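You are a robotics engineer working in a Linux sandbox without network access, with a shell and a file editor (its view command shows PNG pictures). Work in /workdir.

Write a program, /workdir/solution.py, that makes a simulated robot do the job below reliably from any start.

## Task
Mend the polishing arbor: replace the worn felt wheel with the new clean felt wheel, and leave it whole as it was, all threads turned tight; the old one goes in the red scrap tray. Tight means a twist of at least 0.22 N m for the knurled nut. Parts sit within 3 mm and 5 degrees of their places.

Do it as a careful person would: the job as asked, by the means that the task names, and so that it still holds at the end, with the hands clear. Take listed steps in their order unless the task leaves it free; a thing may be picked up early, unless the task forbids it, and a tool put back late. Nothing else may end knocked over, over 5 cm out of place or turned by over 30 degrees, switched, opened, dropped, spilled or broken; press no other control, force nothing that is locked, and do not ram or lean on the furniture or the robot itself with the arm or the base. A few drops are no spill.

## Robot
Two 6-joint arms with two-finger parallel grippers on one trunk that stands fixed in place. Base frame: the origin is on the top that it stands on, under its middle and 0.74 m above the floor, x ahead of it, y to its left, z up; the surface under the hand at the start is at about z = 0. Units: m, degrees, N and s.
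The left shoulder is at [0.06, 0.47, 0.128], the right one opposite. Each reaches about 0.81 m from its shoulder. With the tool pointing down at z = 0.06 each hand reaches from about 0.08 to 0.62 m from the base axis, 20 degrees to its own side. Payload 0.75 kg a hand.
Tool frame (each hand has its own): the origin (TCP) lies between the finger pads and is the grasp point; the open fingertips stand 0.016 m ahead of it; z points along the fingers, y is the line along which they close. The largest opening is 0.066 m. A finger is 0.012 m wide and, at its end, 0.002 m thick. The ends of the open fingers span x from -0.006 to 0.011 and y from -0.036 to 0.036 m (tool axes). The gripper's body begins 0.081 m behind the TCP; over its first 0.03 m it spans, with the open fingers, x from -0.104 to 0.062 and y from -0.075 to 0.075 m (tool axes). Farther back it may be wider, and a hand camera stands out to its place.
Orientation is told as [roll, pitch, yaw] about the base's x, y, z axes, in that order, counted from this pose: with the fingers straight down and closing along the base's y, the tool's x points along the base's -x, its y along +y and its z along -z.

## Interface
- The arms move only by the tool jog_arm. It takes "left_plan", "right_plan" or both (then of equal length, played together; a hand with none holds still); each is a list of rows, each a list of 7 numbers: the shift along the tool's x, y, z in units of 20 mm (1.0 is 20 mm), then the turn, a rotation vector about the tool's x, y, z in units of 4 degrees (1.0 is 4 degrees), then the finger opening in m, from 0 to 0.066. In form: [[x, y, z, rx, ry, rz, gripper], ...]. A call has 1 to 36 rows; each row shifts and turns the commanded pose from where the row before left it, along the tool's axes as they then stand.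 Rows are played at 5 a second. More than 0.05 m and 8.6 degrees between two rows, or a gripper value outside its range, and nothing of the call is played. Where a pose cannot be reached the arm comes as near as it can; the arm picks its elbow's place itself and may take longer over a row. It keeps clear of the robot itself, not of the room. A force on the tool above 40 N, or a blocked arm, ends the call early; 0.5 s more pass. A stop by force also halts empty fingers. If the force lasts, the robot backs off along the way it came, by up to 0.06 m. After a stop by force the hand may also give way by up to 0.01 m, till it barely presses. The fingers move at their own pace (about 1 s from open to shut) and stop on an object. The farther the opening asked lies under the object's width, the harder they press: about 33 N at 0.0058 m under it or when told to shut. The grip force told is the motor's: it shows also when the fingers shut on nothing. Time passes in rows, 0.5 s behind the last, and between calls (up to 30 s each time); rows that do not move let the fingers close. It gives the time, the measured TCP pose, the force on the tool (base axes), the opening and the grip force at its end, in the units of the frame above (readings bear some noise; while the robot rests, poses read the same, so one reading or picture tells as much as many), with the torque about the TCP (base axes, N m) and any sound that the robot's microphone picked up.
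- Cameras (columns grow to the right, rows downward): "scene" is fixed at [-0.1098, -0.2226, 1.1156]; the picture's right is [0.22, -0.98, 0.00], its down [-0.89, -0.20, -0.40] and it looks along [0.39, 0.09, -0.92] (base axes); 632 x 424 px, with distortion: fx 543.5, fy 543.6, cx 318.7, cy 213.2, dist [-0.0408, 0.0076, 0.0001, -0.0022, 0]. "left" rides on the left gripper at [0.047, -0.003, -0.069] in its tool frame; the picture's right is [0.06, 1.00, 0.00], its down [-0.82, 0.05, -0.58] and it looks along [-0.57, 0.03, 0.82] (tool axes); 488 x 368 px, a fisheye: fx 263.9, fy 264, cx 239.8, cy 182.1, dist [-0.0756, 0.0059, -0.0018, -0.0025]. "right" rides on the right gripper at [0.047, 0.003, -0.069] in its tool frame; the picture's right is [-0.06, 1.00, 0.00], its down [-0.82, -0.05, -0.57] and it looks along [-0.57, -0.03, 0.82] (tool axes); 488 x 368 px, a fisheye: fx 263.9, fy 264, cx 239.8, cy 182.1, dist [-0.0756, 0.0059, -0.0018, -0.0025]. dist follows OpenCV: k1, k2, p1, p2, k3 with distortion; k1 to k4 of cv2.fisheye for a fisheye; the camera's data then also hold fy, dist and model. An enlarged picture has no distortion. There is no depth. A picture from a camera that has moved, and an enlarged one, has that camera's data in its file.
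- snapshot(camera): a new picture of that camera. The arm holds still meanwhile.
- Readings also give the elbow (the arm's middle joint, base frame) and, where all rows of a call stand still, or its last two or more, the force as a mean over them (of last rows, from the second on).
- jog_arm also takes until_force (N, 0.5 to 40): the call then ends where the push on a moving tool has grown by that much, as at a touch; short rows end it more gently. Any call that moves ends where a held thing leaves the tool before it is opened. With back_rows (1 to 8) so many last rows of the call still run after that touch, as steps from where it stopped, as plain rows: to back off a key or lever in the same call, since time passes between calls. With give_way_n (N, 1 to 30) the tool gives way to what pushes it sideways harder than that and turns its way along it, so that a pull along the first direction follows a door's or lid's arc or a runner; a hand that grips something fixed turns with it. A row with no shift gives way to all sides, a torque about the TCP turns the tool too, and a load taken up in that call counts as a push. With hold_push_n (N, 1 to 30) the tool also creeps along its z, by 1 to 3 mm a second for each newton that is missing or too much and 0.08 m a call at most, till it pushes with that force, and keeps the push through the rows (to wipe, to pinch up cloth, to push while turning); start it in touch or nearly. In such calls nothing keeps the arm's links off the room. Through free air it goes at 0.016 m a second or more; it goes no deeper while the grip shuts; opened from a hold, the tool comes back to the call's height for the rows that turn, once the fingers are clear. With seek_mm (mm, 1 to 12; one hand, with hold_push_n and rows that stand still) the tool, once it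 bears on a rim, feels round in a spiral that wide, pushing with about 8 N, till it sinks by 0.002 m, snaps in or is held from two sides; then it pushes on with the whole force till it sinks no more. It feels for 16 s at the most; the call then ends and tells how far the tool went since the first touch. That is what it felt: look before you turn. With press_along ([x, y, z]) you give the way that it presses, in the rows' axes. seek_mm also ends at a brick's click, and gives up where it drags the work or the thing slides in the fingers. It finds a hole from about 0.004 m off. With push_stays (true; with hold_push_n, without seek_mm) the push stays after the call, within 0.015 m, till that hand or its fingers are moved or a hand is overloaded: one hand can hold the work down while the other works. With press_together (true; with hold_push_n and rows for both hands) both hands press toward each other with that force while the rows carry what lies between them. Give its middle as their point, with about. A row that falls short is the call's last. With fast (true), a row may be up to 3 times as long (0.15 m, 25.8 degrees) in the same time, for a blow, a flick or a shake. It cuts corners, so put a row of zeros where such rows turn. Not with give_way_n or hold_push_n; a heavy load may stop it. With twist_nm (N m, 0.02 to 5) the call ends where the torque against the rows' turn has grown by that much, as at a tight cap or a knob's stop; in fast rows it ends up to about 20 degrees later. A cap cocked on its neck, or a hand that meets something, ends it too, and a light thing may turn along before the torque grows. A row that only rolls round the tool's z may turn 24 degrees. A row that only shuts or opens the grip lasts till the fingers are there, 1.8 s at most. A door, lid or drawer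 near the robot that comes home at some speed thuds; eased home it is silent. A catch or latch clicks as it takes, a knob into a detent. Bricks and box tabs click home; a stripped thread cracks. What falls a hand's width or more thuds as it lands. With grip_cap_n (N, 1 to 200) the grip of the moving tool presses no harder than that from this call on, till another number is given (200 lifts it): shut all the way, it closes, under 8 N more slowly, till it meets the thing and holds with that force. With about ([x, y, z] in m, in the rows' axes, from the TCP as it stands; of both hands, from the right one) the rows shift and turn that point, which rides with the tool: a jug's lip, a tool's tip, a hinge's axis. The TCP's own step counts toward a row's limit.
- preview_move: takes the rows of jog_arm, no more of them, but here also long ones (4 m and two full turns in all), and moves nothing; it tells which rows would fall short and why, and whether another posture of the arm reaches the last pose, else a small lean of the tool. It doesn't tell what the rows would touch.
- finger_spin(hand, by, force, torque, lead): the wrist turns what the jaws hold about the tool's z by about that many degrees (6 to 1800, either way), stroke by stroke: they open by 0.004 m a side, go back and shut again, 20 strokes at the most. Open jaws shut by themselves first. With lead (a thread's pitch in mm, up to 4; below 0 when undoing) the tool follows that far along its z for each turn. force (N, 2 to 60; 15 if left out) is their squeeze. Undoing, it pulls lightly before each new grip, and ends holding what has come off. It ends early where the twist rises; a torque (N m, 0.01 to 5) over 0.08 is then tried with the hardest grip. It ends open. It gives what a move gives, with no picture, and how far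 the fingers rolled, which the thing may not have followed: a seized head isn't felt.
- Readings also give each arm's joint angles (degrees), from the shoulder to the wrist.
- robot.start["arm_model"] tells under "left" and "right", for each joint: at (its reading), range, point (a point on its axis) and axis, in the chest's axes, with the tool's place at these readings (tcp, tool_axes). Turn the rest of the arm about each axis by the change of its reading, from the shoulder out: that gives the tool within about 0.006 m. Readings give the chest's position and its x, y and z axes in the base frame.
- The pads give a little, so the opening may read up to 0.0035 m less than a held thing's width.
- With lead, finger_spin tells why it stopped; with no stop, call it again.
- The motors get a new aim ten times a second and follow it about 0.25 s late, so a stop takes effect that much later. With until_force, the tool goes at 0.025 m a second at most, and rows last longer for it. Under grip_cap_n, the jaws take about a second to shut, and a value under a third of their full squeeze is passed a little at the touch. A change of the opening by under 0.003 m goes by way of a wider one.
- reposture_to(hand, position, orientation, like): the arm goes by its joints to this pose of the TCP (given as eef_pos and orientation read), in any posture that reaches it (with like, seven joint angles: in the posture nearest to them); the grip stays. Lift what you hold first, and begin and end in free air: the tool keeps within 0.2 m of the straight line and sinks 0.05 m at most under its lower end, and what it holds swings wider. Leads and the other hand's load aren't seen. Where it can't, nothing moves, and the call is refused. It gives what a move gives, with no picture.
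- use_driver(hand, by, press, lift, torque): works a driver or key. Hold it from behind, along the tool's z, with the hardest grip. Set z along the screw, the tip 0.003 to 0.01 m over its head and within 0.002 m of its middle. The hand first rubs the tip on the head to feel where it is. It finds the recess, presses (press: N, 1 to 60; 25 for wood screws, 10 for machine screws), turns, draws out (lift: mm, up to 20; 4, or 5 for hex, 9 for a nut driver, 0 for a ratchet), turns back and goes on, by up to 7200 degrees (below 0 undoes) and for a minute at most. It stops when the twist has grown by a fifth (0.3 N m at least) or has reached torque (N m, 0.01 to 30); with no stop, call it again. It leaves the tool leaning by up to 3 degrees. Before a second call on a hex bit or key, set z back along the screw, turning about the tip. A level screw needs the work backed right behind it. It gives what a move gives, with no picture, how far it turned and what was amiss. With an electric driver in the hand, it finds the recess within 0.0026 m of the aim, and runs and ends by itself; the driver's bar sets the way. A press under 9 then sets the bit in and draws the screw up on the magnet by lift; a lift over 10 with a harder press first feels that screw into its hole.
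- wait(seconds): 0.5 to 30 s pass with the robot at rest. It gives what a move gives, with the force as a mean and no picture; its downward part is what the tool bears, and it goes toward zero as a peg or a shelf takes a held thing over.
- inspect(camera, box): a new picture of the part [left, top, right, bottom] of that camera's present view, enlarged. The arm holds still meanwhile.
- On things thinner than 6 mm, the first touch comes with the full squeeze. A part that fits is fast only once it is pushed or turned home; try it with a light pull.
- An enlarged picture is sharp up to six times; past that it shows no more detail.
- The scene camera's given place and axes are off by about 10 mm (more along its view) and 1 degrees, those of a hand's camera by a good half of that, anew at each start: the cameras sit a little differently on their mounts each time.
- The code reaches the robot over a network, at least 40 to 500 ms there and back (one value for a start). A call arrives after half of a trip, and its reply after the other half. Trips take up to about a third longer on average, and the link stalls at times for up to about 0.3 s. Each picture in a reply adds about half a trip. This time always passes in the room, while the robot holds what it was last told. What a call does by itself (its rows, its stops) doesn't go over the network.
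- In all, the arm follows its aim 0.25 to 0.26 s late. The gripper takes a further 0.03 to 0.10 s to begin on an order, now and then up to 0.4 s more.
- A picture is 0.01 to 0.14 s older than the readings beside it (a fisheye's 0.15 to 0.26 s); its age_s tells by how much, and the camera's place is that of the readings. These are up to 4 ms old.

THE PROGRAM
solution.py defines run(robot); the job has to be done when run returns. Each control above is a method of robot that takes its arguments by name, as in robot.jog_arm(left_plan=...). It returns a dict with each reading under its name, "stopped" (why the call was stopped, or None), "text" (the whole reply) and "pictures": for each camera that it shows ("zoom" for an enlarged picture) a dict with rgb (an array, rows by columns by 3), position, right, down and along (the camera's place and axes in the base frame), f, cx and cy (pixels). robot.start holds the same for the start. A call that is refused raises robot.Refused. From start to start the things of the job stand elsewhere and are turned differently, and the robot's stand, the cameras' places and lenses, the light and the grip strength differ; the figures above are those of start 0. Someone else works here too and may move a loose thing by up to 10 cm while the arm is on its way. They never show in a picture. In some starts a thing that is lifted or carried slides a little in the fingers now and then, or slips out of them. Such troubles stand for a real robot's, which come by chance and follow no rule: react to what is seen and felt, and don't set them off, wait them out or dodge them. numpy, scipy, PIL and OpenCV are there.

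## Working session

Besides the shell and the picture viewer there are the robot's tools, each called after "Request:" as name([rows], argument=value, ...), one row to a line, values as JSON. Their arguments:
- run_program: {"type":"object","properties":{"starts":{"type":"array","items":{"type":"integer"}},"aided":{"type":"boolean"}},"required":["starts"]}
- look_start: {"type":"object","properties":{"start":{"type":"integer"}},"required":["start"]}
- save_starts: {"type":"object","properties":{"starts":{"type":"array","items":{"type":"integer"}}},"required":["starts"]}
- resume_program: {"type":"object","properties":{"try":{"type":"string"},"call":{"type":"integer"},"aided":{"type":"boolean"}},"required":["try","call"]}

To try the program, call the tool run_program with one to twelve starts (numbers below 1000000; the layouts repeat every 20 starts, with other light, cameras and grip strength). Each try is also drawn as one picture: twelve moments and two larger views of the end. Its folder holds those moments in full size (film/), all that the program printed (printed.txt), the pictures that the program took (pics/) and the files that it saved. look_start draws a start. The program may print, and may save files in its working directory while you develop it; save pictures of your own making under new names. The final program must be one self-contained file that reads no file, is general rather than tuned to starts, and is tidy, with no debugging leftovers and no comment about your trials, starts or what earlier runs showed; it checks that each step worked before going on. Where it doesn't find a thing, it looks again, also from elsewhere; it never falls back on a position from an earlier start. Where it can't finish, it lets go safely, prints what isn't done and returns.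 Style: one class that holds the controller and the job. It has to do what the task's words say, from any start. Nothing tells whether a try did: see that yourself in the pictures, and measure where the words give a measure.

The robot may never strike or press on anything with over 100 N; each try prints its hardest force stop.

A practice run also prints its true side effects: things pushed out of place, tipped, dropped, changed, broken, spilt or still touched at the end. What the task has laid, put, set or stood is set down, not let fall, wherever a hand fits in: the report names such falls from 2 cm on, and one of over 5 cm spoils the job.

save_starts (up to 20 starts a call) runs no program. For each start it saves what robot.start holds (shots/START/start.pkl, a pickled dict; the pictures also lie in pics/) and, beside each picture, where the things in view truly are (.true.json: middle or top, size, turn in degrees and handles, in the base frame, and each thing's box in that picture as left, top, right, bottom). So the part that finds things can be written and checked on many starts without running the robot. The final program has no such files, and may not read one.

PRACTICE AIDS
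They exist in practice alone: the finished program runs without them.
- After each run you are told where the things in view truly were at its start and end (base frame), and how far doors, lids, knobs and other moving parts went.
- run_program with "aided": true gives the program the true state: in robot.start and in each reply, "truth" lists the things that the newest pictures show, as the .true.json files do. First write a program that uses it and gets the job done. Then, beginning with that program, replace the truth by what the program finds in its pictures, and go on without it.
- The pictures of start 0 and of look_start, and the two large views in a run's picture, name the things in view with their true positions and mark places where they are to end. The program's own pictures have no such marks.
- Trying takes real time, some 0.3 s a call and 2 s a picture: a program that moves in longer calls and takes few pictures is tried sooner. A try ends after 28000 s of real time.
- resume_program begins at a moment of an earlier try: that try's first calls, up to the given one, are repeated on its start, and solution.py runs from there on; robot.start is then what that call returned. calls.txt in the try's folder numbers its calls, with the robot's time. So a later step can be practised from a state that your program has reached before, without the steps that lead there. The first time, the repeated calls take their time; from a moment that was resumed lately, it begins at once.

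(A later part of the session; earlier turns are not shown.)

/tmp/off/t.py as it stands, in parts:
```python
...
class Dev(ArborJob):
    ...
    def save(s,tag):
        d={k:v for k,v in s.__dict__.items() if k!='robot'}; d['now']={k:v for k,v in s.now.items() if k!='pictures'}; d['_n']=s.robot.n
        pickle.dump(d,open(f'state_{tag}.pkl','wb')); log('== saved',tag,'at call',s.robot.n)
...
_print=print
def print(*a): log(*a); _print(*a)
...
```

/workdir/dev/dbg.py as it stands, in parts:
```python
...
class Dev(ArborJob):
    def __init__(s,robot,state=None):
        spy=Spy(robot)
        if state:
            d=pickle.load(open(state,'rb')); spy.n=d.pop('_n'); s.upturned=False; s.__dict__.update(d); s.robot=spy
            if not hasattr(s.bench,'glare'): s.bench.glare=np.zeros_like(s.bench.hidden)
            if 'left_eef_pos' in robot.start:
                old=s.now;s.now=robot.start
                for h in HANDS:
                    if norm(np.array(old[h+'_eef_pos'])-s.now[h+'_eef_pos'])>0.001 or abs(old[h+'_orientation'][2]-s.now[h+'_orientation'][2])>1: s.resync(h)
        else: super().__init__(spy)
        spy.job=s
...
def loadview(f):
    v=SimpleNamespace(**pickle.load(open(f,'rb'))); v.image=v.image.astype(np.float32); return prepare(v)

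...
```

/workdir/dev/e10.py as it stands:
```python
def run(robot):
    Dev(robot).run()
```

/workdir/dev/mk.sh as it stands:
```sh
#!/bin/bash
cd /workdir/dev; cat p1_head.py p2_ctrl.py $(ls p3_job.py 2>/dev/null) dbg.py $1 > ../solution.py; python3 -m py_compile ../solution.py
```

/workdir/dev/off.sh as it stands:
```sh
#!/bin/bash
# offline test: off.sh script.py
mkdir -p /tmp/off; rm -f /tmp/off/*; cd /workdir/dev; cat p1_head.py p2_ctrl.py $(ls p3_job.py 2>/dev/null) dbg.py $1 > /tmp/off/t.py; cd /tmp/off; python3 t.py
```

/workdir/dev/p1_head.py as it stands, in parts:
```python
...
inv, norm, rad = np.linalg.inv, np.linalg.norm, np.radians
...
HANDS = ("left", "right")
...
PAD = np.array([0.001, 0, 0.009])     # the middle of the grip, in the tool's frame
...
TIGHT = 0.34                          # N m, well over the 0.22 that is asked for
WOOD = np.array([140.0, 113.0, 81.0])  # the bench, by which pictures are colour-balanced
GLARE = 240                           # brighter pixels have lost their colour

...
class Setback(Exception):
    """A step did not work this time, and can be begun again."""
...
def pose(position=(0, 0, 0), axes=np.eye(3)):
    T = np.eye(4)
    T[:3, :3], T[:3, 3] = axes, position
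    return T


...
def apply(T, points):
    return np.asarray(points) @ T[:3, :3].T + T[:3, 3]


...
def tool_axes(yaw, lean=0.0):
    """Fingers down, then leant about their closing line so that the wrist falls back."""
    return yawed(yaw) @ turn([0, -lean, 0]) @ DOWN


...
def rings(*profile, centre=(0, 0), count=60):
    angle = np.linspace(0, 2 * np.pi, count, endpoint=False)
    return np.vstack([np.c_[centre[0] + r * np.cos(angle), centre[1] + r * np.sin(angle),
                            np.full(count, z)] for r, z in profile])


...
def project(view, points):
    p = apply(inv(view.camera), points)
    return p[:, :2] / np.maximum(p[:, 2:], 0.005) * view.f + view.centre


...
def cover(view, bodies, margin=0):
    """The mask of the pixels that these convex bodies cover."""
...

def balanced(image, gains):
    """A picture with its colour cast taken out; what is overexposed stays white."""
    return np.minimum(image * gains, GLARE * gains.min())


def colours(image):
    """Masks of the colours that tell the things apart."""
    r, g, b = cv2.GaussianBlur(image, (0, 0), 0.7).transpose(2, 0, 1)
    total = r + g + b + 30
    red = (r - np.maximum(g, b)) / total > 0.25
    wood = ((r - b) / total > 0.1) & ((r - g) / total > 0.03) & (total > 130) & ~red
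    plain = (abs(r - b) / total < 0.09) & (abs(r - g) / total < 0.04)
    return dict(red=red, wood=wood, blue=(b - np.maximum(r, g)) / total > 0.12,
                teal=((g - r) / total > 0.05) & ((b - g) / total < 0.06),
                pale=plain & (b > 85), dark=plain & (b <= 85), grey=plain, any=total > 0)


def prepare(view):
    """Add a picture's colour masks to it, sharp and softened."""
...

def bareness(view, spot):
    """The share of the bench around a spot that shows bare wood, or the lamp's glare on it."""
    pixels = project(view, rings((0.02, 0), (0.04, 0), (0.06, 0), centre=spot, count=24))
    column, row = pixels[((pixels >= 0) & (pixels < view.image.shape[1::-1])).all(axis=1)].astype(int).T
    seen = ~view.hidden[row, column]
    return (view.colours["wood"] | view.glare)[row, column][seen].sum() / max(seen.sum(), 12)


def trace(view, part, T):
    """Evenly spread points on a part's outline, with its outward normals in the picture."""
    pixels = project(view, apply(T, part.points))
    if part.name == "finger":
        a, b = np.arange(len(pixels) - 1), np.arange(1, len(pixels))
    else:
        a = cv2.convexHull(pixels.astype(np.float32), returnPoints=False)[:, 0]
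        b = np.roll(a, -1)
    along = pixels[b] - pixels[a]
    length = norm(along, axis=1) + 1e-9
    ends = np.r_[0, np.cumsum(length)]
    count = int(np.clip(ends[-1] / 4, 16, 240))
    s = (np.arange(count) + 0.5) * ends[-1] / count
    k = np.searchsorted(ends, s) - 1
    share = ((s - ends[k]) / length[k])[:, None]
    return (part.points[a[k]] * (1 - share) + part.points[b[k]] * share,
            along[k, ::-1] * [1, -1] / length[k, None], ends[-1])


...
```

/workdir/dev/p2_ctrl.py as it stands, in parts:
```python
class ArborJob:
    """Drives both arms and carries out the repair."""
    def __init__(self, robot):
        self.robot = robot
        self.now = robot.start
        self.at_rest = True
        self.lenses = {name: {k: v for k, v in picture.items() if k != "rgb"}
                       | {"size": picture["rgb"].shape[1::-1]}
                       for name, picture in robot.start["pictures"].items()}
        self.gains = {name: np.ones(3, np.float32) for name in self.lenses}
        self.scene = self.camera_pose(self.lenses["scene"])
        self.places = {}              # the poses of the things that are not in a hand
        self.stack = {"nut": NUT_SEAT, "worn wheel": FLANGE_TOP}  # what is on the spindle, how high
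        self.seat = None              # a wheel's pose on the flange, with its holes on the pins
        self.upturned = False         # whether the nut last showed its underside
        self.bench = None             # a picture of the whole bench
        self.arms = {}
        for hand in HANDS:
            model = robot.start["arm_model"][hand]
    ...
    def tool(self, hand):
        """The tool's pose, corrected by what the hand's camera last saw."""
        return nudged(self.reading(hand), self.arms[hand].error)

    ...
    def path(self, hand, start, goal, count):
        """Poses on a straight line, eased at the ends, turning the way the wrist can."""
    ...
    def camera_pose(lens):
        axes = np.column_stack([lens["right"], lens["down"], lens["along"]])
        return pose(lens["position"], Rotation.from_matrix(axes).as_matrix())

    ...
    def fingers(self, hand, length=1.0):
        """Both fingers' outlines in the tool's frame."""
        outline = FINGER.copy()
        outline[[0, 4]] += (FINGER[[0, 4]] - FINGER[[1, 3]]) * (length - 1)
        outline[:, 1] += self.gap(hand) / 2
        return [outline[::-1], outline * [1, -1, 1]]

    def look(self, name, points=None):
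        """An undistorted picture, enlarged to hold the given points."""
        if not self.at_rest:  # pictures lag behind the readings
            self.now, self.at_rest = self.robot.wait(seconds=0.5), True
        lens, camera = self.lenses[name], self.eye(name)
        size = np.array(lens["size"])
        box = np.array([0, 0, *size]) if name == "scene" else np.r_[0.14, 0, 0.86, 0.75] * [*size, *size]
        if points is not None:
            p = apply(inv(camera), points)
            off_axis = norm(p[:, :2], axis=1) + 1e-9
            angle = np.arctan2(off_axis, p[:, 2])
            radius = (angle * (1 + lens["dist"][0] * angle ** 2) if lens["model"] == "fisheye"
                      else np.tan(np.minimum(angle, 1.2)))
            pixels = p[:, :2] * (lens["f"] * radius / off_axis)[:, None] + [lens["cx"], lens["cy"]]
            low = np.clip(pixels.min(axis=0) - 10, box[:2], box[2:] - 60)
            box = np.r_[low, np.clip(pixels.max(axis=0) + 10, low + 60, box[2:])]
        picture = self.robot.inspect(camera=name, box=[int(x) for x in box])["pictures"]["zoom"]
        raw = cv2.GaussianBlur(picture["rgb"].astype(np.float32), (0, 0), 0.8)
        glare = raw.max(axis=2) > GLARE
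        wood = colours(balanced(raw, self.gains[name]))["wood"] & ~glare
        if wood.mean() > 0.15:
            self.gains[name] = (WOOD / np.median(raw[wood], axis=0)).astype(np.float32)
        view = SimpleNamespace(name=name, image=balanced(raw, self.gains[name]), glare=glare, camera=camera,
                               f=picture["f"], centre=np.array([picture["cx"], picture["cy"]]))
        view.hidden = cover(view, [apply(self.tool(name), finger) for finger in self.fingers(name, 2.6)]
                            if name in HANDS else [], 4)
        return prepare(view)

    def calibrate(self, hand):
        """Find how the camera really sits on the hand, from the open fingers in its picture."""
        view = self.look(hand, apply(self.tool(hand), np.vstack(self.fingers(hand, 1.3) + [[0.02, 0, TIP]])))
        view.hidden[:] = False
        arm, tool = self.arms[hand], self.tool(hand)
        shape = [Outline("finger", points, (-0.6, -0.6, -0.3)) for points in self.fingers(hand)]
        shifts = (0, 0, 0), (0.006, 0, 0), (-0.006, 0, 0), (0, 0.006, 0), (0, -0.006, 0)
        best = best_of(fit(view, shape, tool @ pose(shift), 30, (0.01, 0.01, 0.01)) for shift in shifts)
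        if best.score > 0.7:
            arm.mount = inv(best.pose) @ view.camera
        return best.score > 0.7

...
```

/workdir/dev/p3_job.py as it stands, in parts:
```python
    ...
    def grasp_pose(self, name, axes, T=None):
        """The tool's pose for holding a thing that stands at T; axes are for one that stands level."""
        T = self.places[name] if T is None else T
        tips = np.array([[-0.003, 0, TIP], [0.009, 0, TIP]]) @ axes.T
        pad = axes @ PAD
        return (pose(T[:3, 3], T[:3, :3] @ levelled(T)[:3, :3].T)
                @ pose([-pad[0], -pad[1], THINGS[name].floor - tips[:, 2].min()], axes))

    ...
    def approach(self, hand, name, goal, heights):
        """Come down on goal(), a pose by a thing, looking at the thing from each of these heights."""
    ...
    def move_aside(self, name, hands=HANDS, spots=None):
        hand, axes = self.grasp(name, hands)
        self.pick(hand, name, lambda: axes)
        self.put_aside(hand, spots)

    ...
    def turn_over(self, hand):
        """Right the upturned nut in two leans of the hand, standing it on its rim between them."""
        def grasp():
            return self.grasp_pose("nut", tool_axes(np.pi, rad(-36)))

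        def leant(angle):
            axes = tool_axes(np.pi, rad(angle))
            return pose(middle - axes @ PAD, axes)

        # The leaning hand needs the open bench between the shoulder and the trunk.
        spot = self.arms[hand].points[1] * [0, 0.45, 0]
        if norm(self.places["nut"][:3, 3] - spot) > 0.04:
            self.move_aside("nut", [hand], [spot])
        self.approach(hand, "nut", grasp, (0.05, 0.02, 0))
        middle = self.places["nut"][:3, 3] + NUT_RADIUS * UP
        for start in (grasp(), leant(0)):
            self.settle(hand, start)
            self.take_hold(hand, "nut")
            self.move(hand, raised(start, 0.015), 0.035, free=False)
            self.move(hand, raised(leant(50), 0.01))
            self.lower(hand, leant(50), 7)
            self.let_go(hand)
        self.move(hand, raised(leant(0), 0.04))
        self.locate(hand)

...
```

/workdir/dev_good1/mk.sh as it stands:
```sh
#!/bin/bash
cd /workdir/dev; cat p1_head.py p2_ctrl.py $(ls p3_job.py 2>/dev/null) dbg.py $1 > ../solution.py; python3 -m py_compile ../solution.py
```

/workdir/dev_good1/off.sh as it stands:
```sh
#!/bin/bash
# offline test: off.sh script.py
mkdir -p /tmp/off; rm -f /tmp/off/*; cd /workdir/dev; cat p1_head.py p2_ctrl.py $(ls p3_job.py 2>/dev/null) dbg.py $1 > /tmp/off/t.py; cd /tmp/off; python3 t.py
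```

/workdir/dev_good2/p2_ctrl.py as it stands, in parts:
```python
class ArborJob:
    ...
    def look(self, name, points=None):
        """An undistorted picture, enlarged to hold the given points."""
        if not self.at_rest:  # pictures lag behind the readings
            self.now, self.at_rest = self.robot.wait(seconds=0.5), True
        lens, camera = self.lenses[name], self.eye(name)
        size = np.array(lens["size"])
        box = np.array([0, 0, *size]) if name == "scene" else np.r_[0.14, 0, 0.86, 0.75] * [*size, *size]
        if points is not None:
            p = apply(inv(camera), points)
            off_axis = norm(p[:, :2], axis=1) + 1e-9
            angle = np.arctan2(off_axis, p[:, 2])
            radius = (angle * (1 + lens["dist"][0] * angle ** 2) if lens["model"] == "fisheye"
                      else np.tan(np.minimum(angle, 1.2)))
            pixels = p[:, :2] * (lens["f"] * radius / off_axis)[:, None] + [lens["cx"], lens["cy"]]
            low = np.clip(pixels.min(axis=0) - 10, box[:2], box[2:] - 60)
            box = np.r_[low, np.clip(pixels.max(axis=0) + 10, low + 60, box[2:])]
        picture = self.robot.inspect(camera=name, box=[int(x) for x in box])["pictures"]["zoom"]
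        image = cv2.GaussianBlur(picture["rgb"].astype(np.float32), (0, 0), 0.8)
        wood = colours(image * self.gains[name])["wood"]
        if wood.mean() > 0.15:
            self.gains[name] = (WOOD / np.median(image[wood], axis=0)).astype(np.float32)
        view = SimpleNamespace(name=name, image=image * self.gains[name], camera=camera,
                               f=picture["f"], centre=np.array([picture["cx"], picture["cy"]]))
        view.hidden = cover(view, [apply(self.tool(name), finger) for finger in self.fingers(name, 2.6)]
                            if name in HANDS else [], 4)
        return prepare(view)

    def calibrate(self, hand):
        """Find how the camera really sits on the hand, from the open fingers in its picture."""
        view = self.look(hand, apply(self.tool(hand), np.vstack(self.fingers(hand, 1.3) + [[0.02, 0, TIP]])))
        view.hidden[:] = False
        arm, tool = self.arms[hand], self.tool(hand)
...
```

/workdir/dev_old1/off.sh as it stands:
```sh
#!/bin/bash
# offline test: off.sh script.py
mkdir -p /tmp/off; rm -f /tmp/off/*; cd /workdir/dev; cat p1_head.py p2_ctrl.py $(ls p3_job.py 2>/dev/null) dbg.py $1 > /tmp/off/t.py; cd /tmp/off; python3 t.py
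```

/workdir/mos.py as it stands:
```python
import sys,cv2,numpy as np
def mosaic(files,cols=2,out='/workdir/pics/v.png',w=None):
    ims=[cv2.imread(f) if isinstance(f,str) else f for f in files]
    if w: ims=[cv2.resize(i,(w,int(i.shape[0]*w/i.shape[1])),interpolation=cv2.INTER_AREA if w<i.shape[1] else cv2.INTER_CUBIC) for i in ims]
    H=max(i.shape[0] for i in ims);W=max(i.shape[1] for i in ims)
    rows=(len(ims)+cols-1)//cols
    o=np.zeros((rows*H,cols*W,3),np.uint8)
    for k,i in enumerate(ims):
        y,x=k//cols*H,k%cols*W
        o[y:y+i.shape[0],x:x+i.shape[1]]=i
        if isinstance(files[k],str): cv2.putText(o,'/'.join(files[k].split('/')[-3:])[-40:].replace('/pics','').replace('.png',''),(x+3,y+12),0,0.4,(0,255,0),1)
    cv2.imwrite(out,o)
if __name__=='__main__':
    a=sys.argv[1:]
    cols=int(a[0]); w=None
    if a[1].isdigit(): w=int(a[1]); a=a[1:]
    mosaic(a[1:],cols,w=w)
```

Request:
save_starts(starts=[240,241,242,243,244,245,246,247,248,249,250,251,252,253,254,255,256,257,258,259])

```text
shots/240: start.pkl, pics/000_scene.true.json, pics/000_right.true.json, pics/000_left.true.json
shots/241: start.pkl, pics/000_scene.true.json, pics/000_right.true.json, pics/000_left.true.json
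shots/242: start.pkl, pics/000_scene.true.json, pics/000_right.true.json, pics/000_left.true.json
shots/243: start.pkl, pics/000_scene.true.json, pics/000_right.true.json, pics/000_left.true.json
shots/244: start.pkl, pics/000_scene.true.json, pics/000_right.true.json, pics/000_left.true.json
shots/245: start.pkl, pics/000_scene.true.json, pics/000_right.true.json, pics/000_left.true.json
shots/246: start.pkl, pics/000_scene.true.json, pics/000_right.true.json, pics/000_left.true.json
shots/247: start.pkl, pics/000_scene.true.json, pics/000_right.true.json, pics/000_left.true.json
shots/248: start.pkl, pics/000_scene.true.json, pics/000_right.true.json, pics/000_left.true.json
shots/249: start.pkl, pics/000_scene.true.json, pics/000_right.true.json, pics/000_left.true.json
shots/250: start.pkl, pics/000_scene.true.json, pics/000_right.true.json, pics/000_left.true.json
shots/251: start.pkl, pics/000_scene.true.json, pics/000_right.true.json, pics/000_left.true.json
shots/252: start.pkl, pics/000_scene.true.json, pics/000_right.true.json, pics/000_left.true.json
shots/253: start.pkl, pics/000_scene.true.json, pics/000_right.true.json, pics/000_left.true.json
shots/254: start.pkl, pics/000_scene.true.json, pics/000_right.true.json, pics/000_left.true.json
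shots/255: start.pkl, pics/000_scene.true.json, pics/000_right.true.json, pics/000_left.true.json
shots/256: start.pkl, pics/000_scene.true.json, pics/000_right.true.json, pics/000_left.true.json
shots/257: start.pkl, pics/000_scene.true.json, pics/000_right.true.json, pics/000_left.true.json
shots/258: start.pkl, pics/000_scene.true.json, pics/000_right.true.json, pics/000_left.true.json
shots/259: start.pkl, pics/000_scene.true.json, pics/000_right.true.json, pics/000_left.true.json
```

Request:
save_starts(starts=[260,261,262,263,264,265,266,267,268,269,270,271,272,273,274,275,276,277,278,279])

```text
shots/260: start.pkl, pics/000_scene.true.json, pics/000_right.true.json, pics/000_left.true.json
shots/261: start.pkl, pics/000_scene.true.json, pics/000_right.true.json, pics/000_left.true.json
shots/262: start.pkl, pics/000_scene.true.json, pics/000_right.true.json, pics/000_left.true.json
shots/263: start.pkl, pics/000_scene.true.json, pics/000_right.true.json, pics/000_left.true.json
shots/264: start.pkl, pics/000_scene.true.json, pics/000_right.true.json, pics/000_left.true.json
shots/265: start.pkl, pics/000_scene.true.json, pics/000_right.true.json, pics/000_left.true.json
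shots/266: start.pkl, pics/000_scene.true.json, pics/000_right.true.json, pics/000_left.true.json
shots/267: start.pkl, pics/000_scene.true.json, pics/000_right.true.json, pics/000_left.true.json
shots/268: start.pkl, pics/000_scene.true.json, pics/000_right.true.json, pics/000_left.true.json
shots/269: start.pkl, pics/000_scene.true.json, pics/000_right.true.json, pics/000_left.true.json
shots/270: start.pkl, pics/000_scene.true.json, pics/000_right.true.json, pics/000_left.true.json
shots/271: start.pkl, pics/000_scene.true.json, pics/000_right.true.json, pics/000_left.true.json
shots/272: start.pkl, pics/000_scene.true.json, pics/000_right.true.json, pics/000_left.true.json
shots/273: start.pkl, pics/000_scene.true.json, pics/000_right.true.json, pics/000_left.true.json
shots/274: start.pkl, pics/000_scene.true.json, pics/000_right.true.json, pics/000_left.true.json
shots/275: start.pkl, pics/000_scene.true.json, pics/000_right.true.json, pics/000_left.true.json
shots/276: start.pkl, pics/000_scene.true.json, pics/000_right.true.json, pics/000_left.true.json
shots/277: start.pkl, pics/000_scene.true.json, pics/000_right.true.json, pics/000_left.true.json
shots/278: start.pkl, pics/000_scene.true.json, pics/000_right.true.json, pics/000_left.true.json
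shots/279: start.pkl, pics/000_scene.true.json, pics/000_right.true.json, pics/000_left.true.json
```

Request:
save_starts(starts=[280,281,282,283,284,285,286,287,288,289,290,291,292,293,294,295,296,297,298,124])

```text
shots/280: start.pkl, pics/000_scene.true.json, pics/000_right.true.json, pics/000_left.true.json
shots/281: start.pkl, pics/000_scene.true.json, pics/000_right.true.json, pics/000_left.true.json
shots/282: start.pkl, pics/000_scene.true.json, pics/000_right.true.json, pics/000_left.true.json
shots/283: start.pkl, pics/000_scene.true.json, pics/000_right.true.json, pics/000_left.true.json
shots/284: start.pkl, pics/000_scene.true.json, pics/000_right.true.json, pics/000_left.true.json
shots/285: start.pkl, pics/000_scene.true.json, pics/000_right.true.json, pics/000_left.true.json
shots/286: start.pkl, pics/000_scene.true.json, pics/000_right.true.json, pics/000_left.true.json
shots/287: start.pkl, pics/000_scene.true.json, pics/000_right.true.json, pics/000_left.true.json
shots/288: start.pkl, pics/000_scene.true.json, pics/000_right.true.json, pics/000_left.true.json
shots/289: start.pkl, pics/000_scene.true.json, pics/000_right.true.json, pics/000_left.true.json
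shots/290: start.pkl, pics/000_scene.true.json, pics/000_right.true.json, pics/000_left.true.json
shots/291: start.pkl, pics/000_scene.true.json, pics/000_right.true.json, pics/000_left.true.json
shots/292: start.pkl, pics/000_scene.true.json, pics/000_right.true.json, pics/000_left.true.json
shots/293: start.pkl, pics/000_scene.true.json, pics/000_right.true.json, pics/000_left.true.json
shots/294: start.pkl, pics/000_scene.true.json, pics/000_right.true.json, pics/000_left.true.json
shots/295: start.pkl, pics/000_scene.true.json, pics/000_right.true.json, pics/000_left.true.json
shots/296: start.pkl, pics/000_scene.true.json, pics/000_right.true.json, pics/000_left.true.json
shots/297: start.pkl, pics/000_scene.true.json, pics/000_right.true.json, pics/000_left.true.json
shots/298: start.pkl, pics/000_scene.true.json, pics/000_right.true.json, pics/000_left.true.json
shots/124: start.pkl, pics/000_scene.true.json, pics/000_right.true.json, pics/000_left.true.json
```

```bash
cd /workdir && cat > dev/t41.py <<'EOF'
import glob
from PIL import Image
rows=[]
for d in glob.glob('/workdir/shots/*'):
    n=int(d.split('/')[-1])
    for cam in ('scene','left','right'):
        f=f'{d}/pics/000_{cam}.png'
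        if not os.path.exists(f): continue
        a=np.array(Image.open(f).convert('RGB')).astype(np.float32)
        raw=cv2.GaussianBlur(a,(0,0),0.8)
        g=np.ones(3,np.float32); glare=raw.max(axis=2)>GLARE
        sh=[]
        for i in range(3):
            w=colours(balanced(raw,g))['wood']&~glare; sh.append(w.mean())
            if w.mean()>0.05: g=(WOOD/np.median(raw[w],axis=0)).astype(np.float32)
        m=WOOD/g
        hp=(a-raw)[...,1]; noise=np.median(abs(hp[w]))
        sharp=np.percentile(abs(hp),99.5)
        rows.append((n,cam,m[0],m[0]/m[1],m[2]/m[1],sh[0],sh[2],glare.mean(),noise,sharp/m[0]*100))
def show(key,title,k=4):
    _print(title)
    for r in sorted(rows,key=key)[:k]: _print('  %d %s red %.0f r/g %.2f b/g %.2f wood %.2f->%.2f glare %.2f noise %.1f sharp %.1f'%r)
show(lambda r:-r[2],'bright',6); show(lambda r:r[2],'dark',6); show(lambda r:r[3],'low r/g'); show(lambda r:-r[3],'high r/g'); show(lambda r:r[4],'low b/g'); show(lambda r:-r[4],'high b/g'); show(lambda r:-r[8]/r[2],'noisy'); show(lambda r:r[9],'blurry'); show(lambda r:r[5]/max(r[6],.01),'first wood low')
show(lambda r:r[0]!=124,'124',3)
EOF
dev/off.sh t41.py
```

```text
bright
  235 left red 211 r/g 1.23 b/g 0.73 wood 0.25->0.25 glare 0.24 noise 0.7 sharp 14.0
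  226 left red 199 r/g 1.20 b/g 0.75 wood 0.30->0.31 glare 0.17 noise 0.7 sharp 10.3
  124 left red 193 r/g 1.11 b/g 0.78 wood 0.16->0.25 glare 0.15 noise 0.9 sharp 20.9
  3 right red 190 r/g 1.22 b/g 0.73 wood 0.36->0.36 glare 0.06 noise 0.6 sharp 8.1
  275 left red 190 r/g 1.22 b/g 0.70 wood 0.31->0.31 glare 0.10 noise 0.6 sharp 12.6
  275 scene red 188 r/g 1.23 b/g 0.70 wood 0.40->0.40 glare 0.07 noise 0.7 sharp 11.0
dark
  277 right red 99 r/g 1.34 b/g 0.66 wood 0.30->0.29 glare 0.00 noise 0.5 sharp 24.5
  282 right red 107 r/g 1.21 b/g 0.73 wood 0.28->0.29 glare 0.00 noise 0.5 sharp 18.7
  205 left red 109 r/g 1.24 b/g 0.73 wood 0.26->0.26 glare 0.00 noise 0.5 sharp 25.5
  293 left red 110 r/g 1.17 b/g 0.80 wood 0.23->0.30 glare 0.00 noise 0.5 sharp 18.0
  272 right red 110 r/g 1.25 b/g 0.73 wood 0.35->0.35 glare 0.00 noise 0.5 sharp 12.9
  251 left red 111 r/g 1.33 b/g 0.68 wood 0.35->0.33 glare 0.00 noise 0.4 sharp 9.6
low r/g
  124 left red 193 r/g 1.11 b/g 0.78 wood 0.16->0.25 glare 0.15 noise 0.9 sharp 20.9
  251 scene red 124 r/g 1.13 b/g 0.75 wood 0.24->0.32 glare 0.00 noise 0.6 sharp 11.9
  17 left red 128 r/g 1.13 b/g 0.78 wood 0.27->0.40 glare 0.00 noise 0.5 sharp 7.3
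  233 left red 119 r/g 1.14 b/g 0.76 wood 0.27->0.30 glare 0.00 noise 0.6 sharp 22.1
high r/g
  284 scene red 153 r/g 1.37 b/g 0.68 wood 0.41->0.39 glare 0.00 noise 0.7 sharp 16.5
  274 right red 166 r/g 1.35 b/g 0.70 wood 0.31->0.29 glare 0.06 noise 0.7 sharp 17.8
  7 right red 140 r/g 1.34 b/g 0.69 wood 0.31->0.30 glare 0.00 noise 0.5 sharp 8.0
  209 scene red 159 r/g 1.34 b/g 0.68 wood 0.52->0.50 glare 0.00 noise 0.6 sharp 22.6
low b/g
  277 right red 99 r/g 1.34 b/g 0.66 wood 0.30->0.29 glare 0.00 noise 0.5 sharp 24.5
  7 scene red 140 r/g 1.33 b/g 0.66 wood 0.34->0.32 glare 0.00 noise 0.6 sharp 21.7
  4 scene red 141 r/g 1.29 b/g 0.66 wood 0.41->0.40 glare 0.00 noise 0.6 sharp 12.8
  265 right red 129 r/g 1.30 b/g 0.67 wood 0.34->0.33 glare 0.00 noise 0.6 sharp 17.0
high b/g
  293 left red 110 r/g 1.17 b/g 0.80 wood 0.23->0.30 glare 0.00 noise 0.5 sharp 18.0
  264 right red 113 r/g 1.16 b/g 0.79 wood 0.30->0.35 glare 0.00 noise 0.5 sharp 8.4
  9 right red 119 r/g 1.16 b/g 0.79 wood 0.28->0.33 glare 0.00 noise 0.5 sharp 11.9
  222 right red 128 r/g 1.21 b/g 0.79 wood 0.30->0.30 glare 0.00 noise 0.6 sharp 18.3
noisy
  218 scene red 140 r/g 1.24 b/g 0.72 wood 0.00->0.00 glare 0.00 noise 1.8 sharp 14.9
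  217 scene red 126 r/g 1.26 b/g 0.71 wood 0.21->0.21 glare 0.00 noise 0.9 sharp 15.9
  297 scene red 116 r/g 1.15 b/g 0.77 wood 0.30->0.33 glare 0.00 noise 0.7 sharp 23.5
  200 scene red 146 r/g 1.27 b/g 0.71 wood 0.30->0.29 glare 0.00 noise 0.9 sharp 22.4
blurry
  211 right red 185 r/g 1.30 b/g 0.69 wood 0.30->0.29 glare 0.01 noise 0.5 sharp 4.9
  296 left red 132 r/g 1.27 b/g 0.70 wood 0.39->0.38 glare 0.00 noise 0.5 sharp 5.8
  252 left red 130 r/g 1.22 b/g 0.73 wood 0.35->0.35 glare 0.00 noise 0.5 sharp 6.5
  276 left red 152 r/g 1.25 b/g 0.72 wood 0.39->0.39 glare 0.00 noise 0.5 sharp 6.5
first wood low
  218 scene red 140 r/g 1.24 b/g 0.72 wood 0.00->0.00 glare 0.00 noise 1.8 sharp 14.9
  124 left red 193 r/g 1.11 b/g 0.78 wood 0.16->0.25 glare 0.15 noise 0.9 sharp 20.9
  17 left red 128 r/g 1.13 b/g 0.78 wood 0.27->0.40 glare 0.00 noise 0.5 sharp 7.3
  251 scene red 124 r/g 1.13 b/g 0.75 wood 0.24->0.32 glare 0.00 noise 0.6 sharp 11.9
124
  124 scene red 164 r/g 1.32 b/g 0.70 wood 0.54->0.53 glare 0.00 noise 0.6 sharp 13.9
  124 left red 193 r/g 1.11 b/g 0.78 wood 0.16->0.25 glare 0.15 noise 0.9 sharp 20.9
  124 right red 155 r/g 1.20 b/g 0.75 wood 0.34->0.34 glare 0.02 noise 0.6 sharp 8.0
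```

```bash
cd /workdir && python3 mos.py 3 420 shots/218/pics/000_scene.png shots/218/pics/000_left.png shots/217/pics/000_scene.png shots/235/pics/000_left.png shots/277/pics/000_right.png shots/211/pics/000_right.png
```

```text
(no output)
```

View /workdir/pics/v.png

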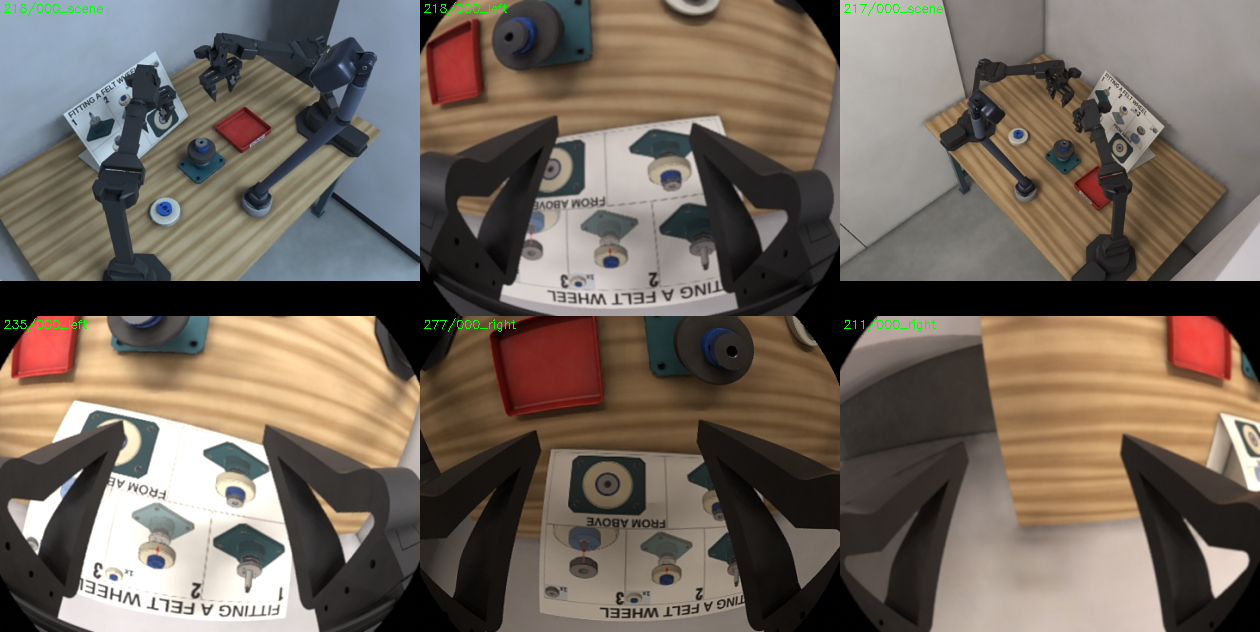

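```bash
cd /workdir && python3 - <<'EOF'
import glob, json, numpy as np, os, re
R={}
for d in glob.glob('shots/*'):
    n=int(d.split('/')[-1]); f=d+'/pics/000_scene.json'
    if os.path.exists(f):
        j=json.load(open(f)); R[n]=(np.array(j['position']),j['f'])
for k in range(20):
    ns=sorted(n for n in R if n%20==k)
    print(k,' | '.join('%d %s %.0f'%(n,' '.join('%.2f'%x for x in R[n][0]),R[n][1]) for n in ns[:4]))
EOF
python3 - <<'EOF'
from PIL import Image
import glob
fs=[f'/workdir/shots/{n}/pics/000_scene.png' for n in range(200,299)]
W=128;H=86
im=Image.new('RGB',(W*10,H*10))
for i,f in enumerate(fs): im.paste(Image.open(f).convert('RGB').resize((W,H)),((i%10)*W,(i//10)*H))
im.save('/workdir/pics/v.png')
EOF
```

```text
0 0 -0.11 -0.22 1.12 544 | 200 -0.05 -0.08 1.15 403 | 220 -0.13 0.16 1.02 502 | 240 -0.16 -0.03 1.11 527
1 1 -0.29 -0.52 0.49 501 | 201 -0.10 0.24 1.32 544 | 221 -0.20 0.60 1.15 544 | 241 -0.05 -0.22 1.04 501
2 2 0.00 -0.23 1.00 539 | 202 -0.12 -0.03 1.35 544 | 222 0.03 -0.06 1.03 544 | 242 -0.10 -0.23 1.34 544
3 3 -0.13 -0.55 1.15 544 | 203 0.03 0.06 0.96 544 | 223 0.07 -0.24 0.95 491 | 243 0.03 -0.13 0.96 487
4 4 -0.06 0.02 1.33 544 | 124 0.03 0.04 0.99 544 | 204 0.01 0.15 0.96 544 | 224 -0.08 -0.01 0.65 270
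5 5 -0.11 -0.22 0.96 470 | 205 -0.39 0.32 0.66 544 | 225 -0.09 -0.01 0.64 288 | 245 -0.31 0.49 0.85 544
6 6 -0.05 0.30 1.28 544 | 206 -0.14 -0.02 1.31 544 | 226 -0.01 -0.01 0.99 544 | 246 -0.02 0.07 0.97 544
7 7 -0.23 -0.41 0.85 544 | 207 -0.13 -0.02 1.09 513 | 227 -0.11 0.08 1.09 428 | 247 -0.19 -0.51 0.93 544
8 8 -0.14 0.08 1.30 544 | 208 0.01 0.08 0.98 544 | 228 0.09 0.05 1.01 544 | 248 -0.14 -0.05 1.30 544
9 9 0.05 -0.17 0.98 475 | 209 -0.01 0.01 0.96 544 | 229 0.07 -0.16 0.98 544 | 249 -0.09 -0.02 0.64 289
10 10 0.01 0.02 1.01 495 | 210 0.01 0.12 1.00 490 | 230 -0.19 -0.73 1.06 544 | 250 0.03 0.02 1.02 489
11 11 -0.05 -0.17 0.97 478 | 211 -0.12 -0.05 1.05 534 | 231 -0.06 0.03 1.06 474 | 251 -0.28 0.59 0.63 498
12 12 -0.11 0.13 1.29 544 | 212 -0.00 0.02 0.97 544 | 232 -0.15 0.39 0.76 544 | 252 -0.12 0.10 1.29 544
13 13 0.06 0.27 0.95 544 | 213 0.01 -0.12 0.96 510 | 233 -0.09 -0.02 0.63 267 | 253 -0.00 0.00 0.97 544
14 14 0.09 0.03 0.98 543 | 214 0.07 -0.03 0.98 541 | 234 0.10 0.02 0.99 544 | 254 0.11 0.01 0.99 544
15 15 -0.12 0.06 1.01 466 | 215 -0.14 0.03 1.01 482 | 235 -0.10 0.01 1.03 498 | 255 -0.17 0.20 1.34 544
16 16 0.09 -0.07 0.97 528 | 216 -0.02 -0.13 0.93 544 | 236 -0.09 -0.35 1.25 544 | 256 0.00 -0.14 1.06 457
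17 17 -0.12 -0.13 1.35 544 | 217 -0.47 -0.64 1.49 544 | 237 -0.04 0.54 0.83 441 | 257 -0.22 -0.28 0.87 544
18 18 -0.12 0.43 0.85 487 | 218 -0.33 0.54 1.12 544 | 238 -0.15 0.11 1.34 544 | 258 -0.06 -0.07 1.00 544
19 19 -0.16 0.01 0.98 544 | 219 -0.08 0.18 0.99 496 | 239 -0.03 -0.02 1.03 544 | 259 -0.23 0.42 0.82 497
```

View /workdir/pics/v.png

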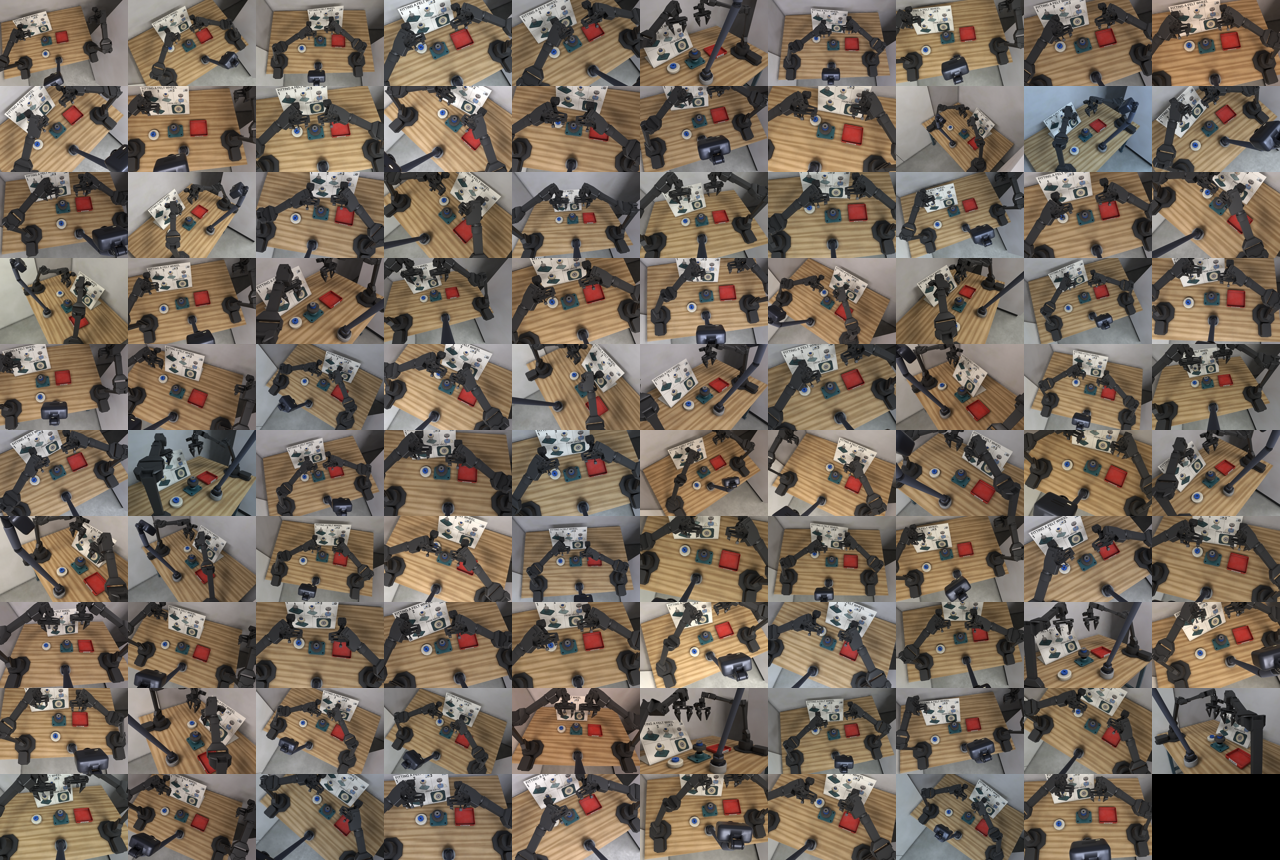

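```bash
cd /workdir && python3 - <<'EOF'
p='dev/p2_ctrl.py'; s=open(p).read()
old=s[s.index('        raw = cv2.GaussianBlur(picture["rgb"]'):s.index('    def calibrate(')]
new='''        image = cv2.GaussianBlur(picture["rgb"].astype(np.float32), (0, 0), 0.8)
        view = SimpleNamespace(name=name, image=image, glare=image.max(axis=2) > GLARE, camera=camera,
                               f=picture["f"], centre=np.array([picture["cx"], picture["cy"]]))
        view.hidden = cover(view, [apply(self.tool(name), finger) for finger in self.fingers(name, 2.6)]
                            if name in HANDS else [], 4)
        if name not in self.woods:
            self.woods[name] = np.median(image[showing(view, BENCH)], axis=0)
        wood = colours(balanced(image, self.woods[name]))["wood"] & ~view.glare
        if wood.mean() > 0.15:
            self.woods[name] = np.median(image[wood], axis=0)
        view.image = balanced(image, self.woods[name])
        return prepare(view)

'''
s=s.replace(old,new)
s=s.replace('''        self.gains = {name: np.ones(3, np.float32) for name in self.lenses}
''','''        self.woods = {}               # the bench's colour as each camera sees it
''')
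open(p,'w').write(s)
p='dev/p1_head.py'; s=open(p).read()
old=s[s.index('def balanced('):s.index('def colours(')]
s=s.replace(old,'''def balanced(image, wood):
    """A picture in which this colour of the bench has become WOOD; what is overexposed stays white."""
    gains = (WOOD / wood).astype(np.float32)
    return np.minimum(image * gains, GLARE * gains.min())


''')
old=s[s.index('def bareness('):s.index('def trace(')]
s=s.replace(old,'''def showing(view, points):
    """The rows and columns of those points that are in the picture and not hidden."""
    pixels = project(view, points)
    column, row = pixels[((pixels >= 0) & (pixels < view.hidden.shape[::-1])).all(axis=1)].astype(int).T
    seen = ~view.hidden[row, column]
    return row[seen], column[seen]


def bareness(view, spot):
    """The share of the bench around a spot that shows bare wood, or the lamp's glare on it."""
    pixels = showing(view, rings((0.02, 0), (0.04, 0), (0.06, 0), centre=spot, count=24))
    return (view.colours["wood"][pixels] | view.glare[pixels]).sum() / max(len(pixels[0]), 12)


''')
s=s.replace('''WOOD = np.array([140.0, 113.0, 81.0])  # the bench, by which pictures are colour-balanced
''','''
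# The bench
BENCH = np.mgrid[0:0.5:25j, -0.5:0.5:50j, 0:0:1j].reshape(3, -1).T
WOOD = np.array([140.0, 113.0, 81.0])  # its colour, by which pictures are balanced
''')
open(p,'w').write(s)
p='dev/dbg.py'; s=open(p).read()
s=s.replace("s.robot=spy\n","s.robot=spy\n            if 'gains' in d: s.woods={k:WOOD/v for k,v in d['gains'].items()}\n",1)
s=s.replace("v.image=v.image.astype(np.float32); return prepare(v)","v.image=v.image.astype(np.float32); v.__dict__.setdefault('glare',np.zeros_like(v.hidden)); return prepare(v)")
open(p,'w').write(s)
EOF
cat > dev/t42.py <<'EOF'
import glob,json
from PIL import Image
rows=[]
for d in glob.glob('/workdir/shots/*'):
    n=int(d.split('/')[-1]); j=json.load(open(d+'/pics/000_scene.json'))
    raw=cv2.GaussianBlur(np.array(Image.open(d+'/pics/000_scene.png').convert('RGB')).astype(np.float32),(0,0),0.8)
    v=SimpleNamespace(image=raw,camera=ArborJob.camera_pose(j),f=j['f'],centre=np.array([j['cx'],j['cy']]),hidden=np.zeros(raw.shape[:2],bool))
    w0=np.median(raw[showing(v,BENCH)],axis=0); w=w0; sh=[]
    for i in range(3):
        m=colours(balanced(raw,w))['wood']&~(raw.max(axis=2)>GLARE); sh.append(m.mean()); w=np.median(raw[m],axis=0)
    r=w0/w; rows.append((n,*r,r[0]/r[1],r[2]/r[1],sh[0],sh[2],w[0]/w[1],w[2]/w[1]))
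for t,k in (('cast err',lambda r:-abs(r[4]-1)-abs(r[5]-1)),('dark',lambda r:r[2]),('share',lambda r:r[6]),('r/g',lambda r:r[8]),('r/g',lambda r:-r[8])):
    _print(t)
    for r in sorted(rows,key=k)[:4]: _print('  %d ratio %.2f %.2f %.2f cast %.2f %.2f share %.2f %.2f  wood r/g %.2f b/g %.2f'%r)
EOF
dev/off.sh t42.py
```

```text
cast err
  285 ratio 0.78 0.76 0.88 cast 1.02 1.15 share 0.20 0.19  wood r/g 1.29 b/g 0.69
  276 ratio 0.91 0.83 0.89 cast 1.09 1.06 share 0.48 0.49  wood r/g 1.16 b/g 0.77
  16 ratio 0.89 0.82 0.87 cast 1.08 1.06 share 0.51 0.53  wood r/g 1.24 b/g 0.69
  124 ratio 0.88 0.82 0.87 cast 1.07 1.06 share 0.52 0.53  wood r/g 1.32 b/g 0.70
dark
  285 ratio 0.78 0.76 0.88 cast 1.02 1.15 share 0.20 0.19  wood r/g 1.29 b/g 0.69
  239 ratio 0.86 0.80 0.83 cast 1.07 1.03 share 0.56 0.56  wood r/g 1.21 b/g 0.75
  259 ratio 0.85 0.81 0.84 cast 1.04 1.03 share 0.35 0.35  wood r/g 1.23 b/g 0.72
  219 ratio 0.86 0.81 0.83 cast 1.05 1.03 share 0.38 0.38  wood r/g 1.17 b/g 0.76
share
  285 ratio 0.78 0.76 0.88 cast 1.02 1.15 share 0.20 0.19  wood r/g 1.29 b/g 0.69
  217 ratio 0.90 0.88 0.90 cast 1.02 1.02 share 0.21 0.21  wood r/g 1.26 b/g 0.71
  289 ratio 0.93 0.89 0.94 cast 1.05 1.06 share 0.26 0.26  wood r/g 1.22 b/g 0.73
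  260 ratio 0.93 0.88 0.91 cast 1.06 1.03 share 0.27 0.28  wood r/g 1.27 b/g 0.69
r/g
  218 ratio 0.90 0.87 0.87 cast 1.04 1.01 share 0.32 0.32  wood r/g 1.06 b/g 0.83
  251 ratio 0.86 0.84 0.87 cast 1.02 1.04 share 0.33 0.32  wood r/g 1.13 b/g 0.75
  254 ratio 0.92 0.86 0.89 cast 1.06 1.03 share 0.51 0.52  wood r/g 1.14 b/g 0.78
  297 ratio 0.93 0.89 0.90 cast 1.05 1.01 share 0.33 0.33  wood r/g 1.15 b/g 0.77
r/g
  284 ratio 0.95 0.93 0.92 cast 1.03 1.00 share 0.38 0.39  wood r/g 1.37 b/g 0.68
  209 ratio 0.95 0.91 0.92 cast 1.03 1.01 share 0.49 0.50  wood r/g 1.34 b/g 0.68
  7 ratio 0.92 0.90 0.94 cast 1.03 1.05 share 0.32 0.32  wood r/g 1.33 b/g 0.66
  124 ratio 0.88 0.82 0.87 cast 1.07 1.06 share 0.52 0.53  wood r/g 1.32 b/g 0.70
```

```bash
cd /workdir && python3 - <<'EOF'
p='dev/p3_job.py'; s=open(p).read()
old=s[s.index('        def grasp():\n            return self.grasp_pose("nut", tool_axes(np.pi, rad(-36)))'):s.index('        self.approach(hand, "nut", grasp, (0.05, 0.02, 0))')]
new='''        def astray():
            return norm(self.places["nut"][:3, 3] - spot) > 0.04

        def grasp():
            if astray():
                raise Setback("the nut is not where it was put")
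            return self.grasp_pose("nut", tool_axes(np.pi, rad(-36)))

        def leant(angle):
            axes = tool_axes(np.pi, rad(angle))
            return pose(middle - axes @ PAD, axes)

        # The leaning hand needs the open bench between the shoulder and the trunk.
        spot = self.arms[hand].points[1] * [0, 0.45, 0]
        if astray():
            self.move_aside("nut", [hand], [spot])
'''
s=s.replace(old,new); open(p,'w').write(s)
EOF
dev/mk.sh e10.py
```

```text
(no output)
```

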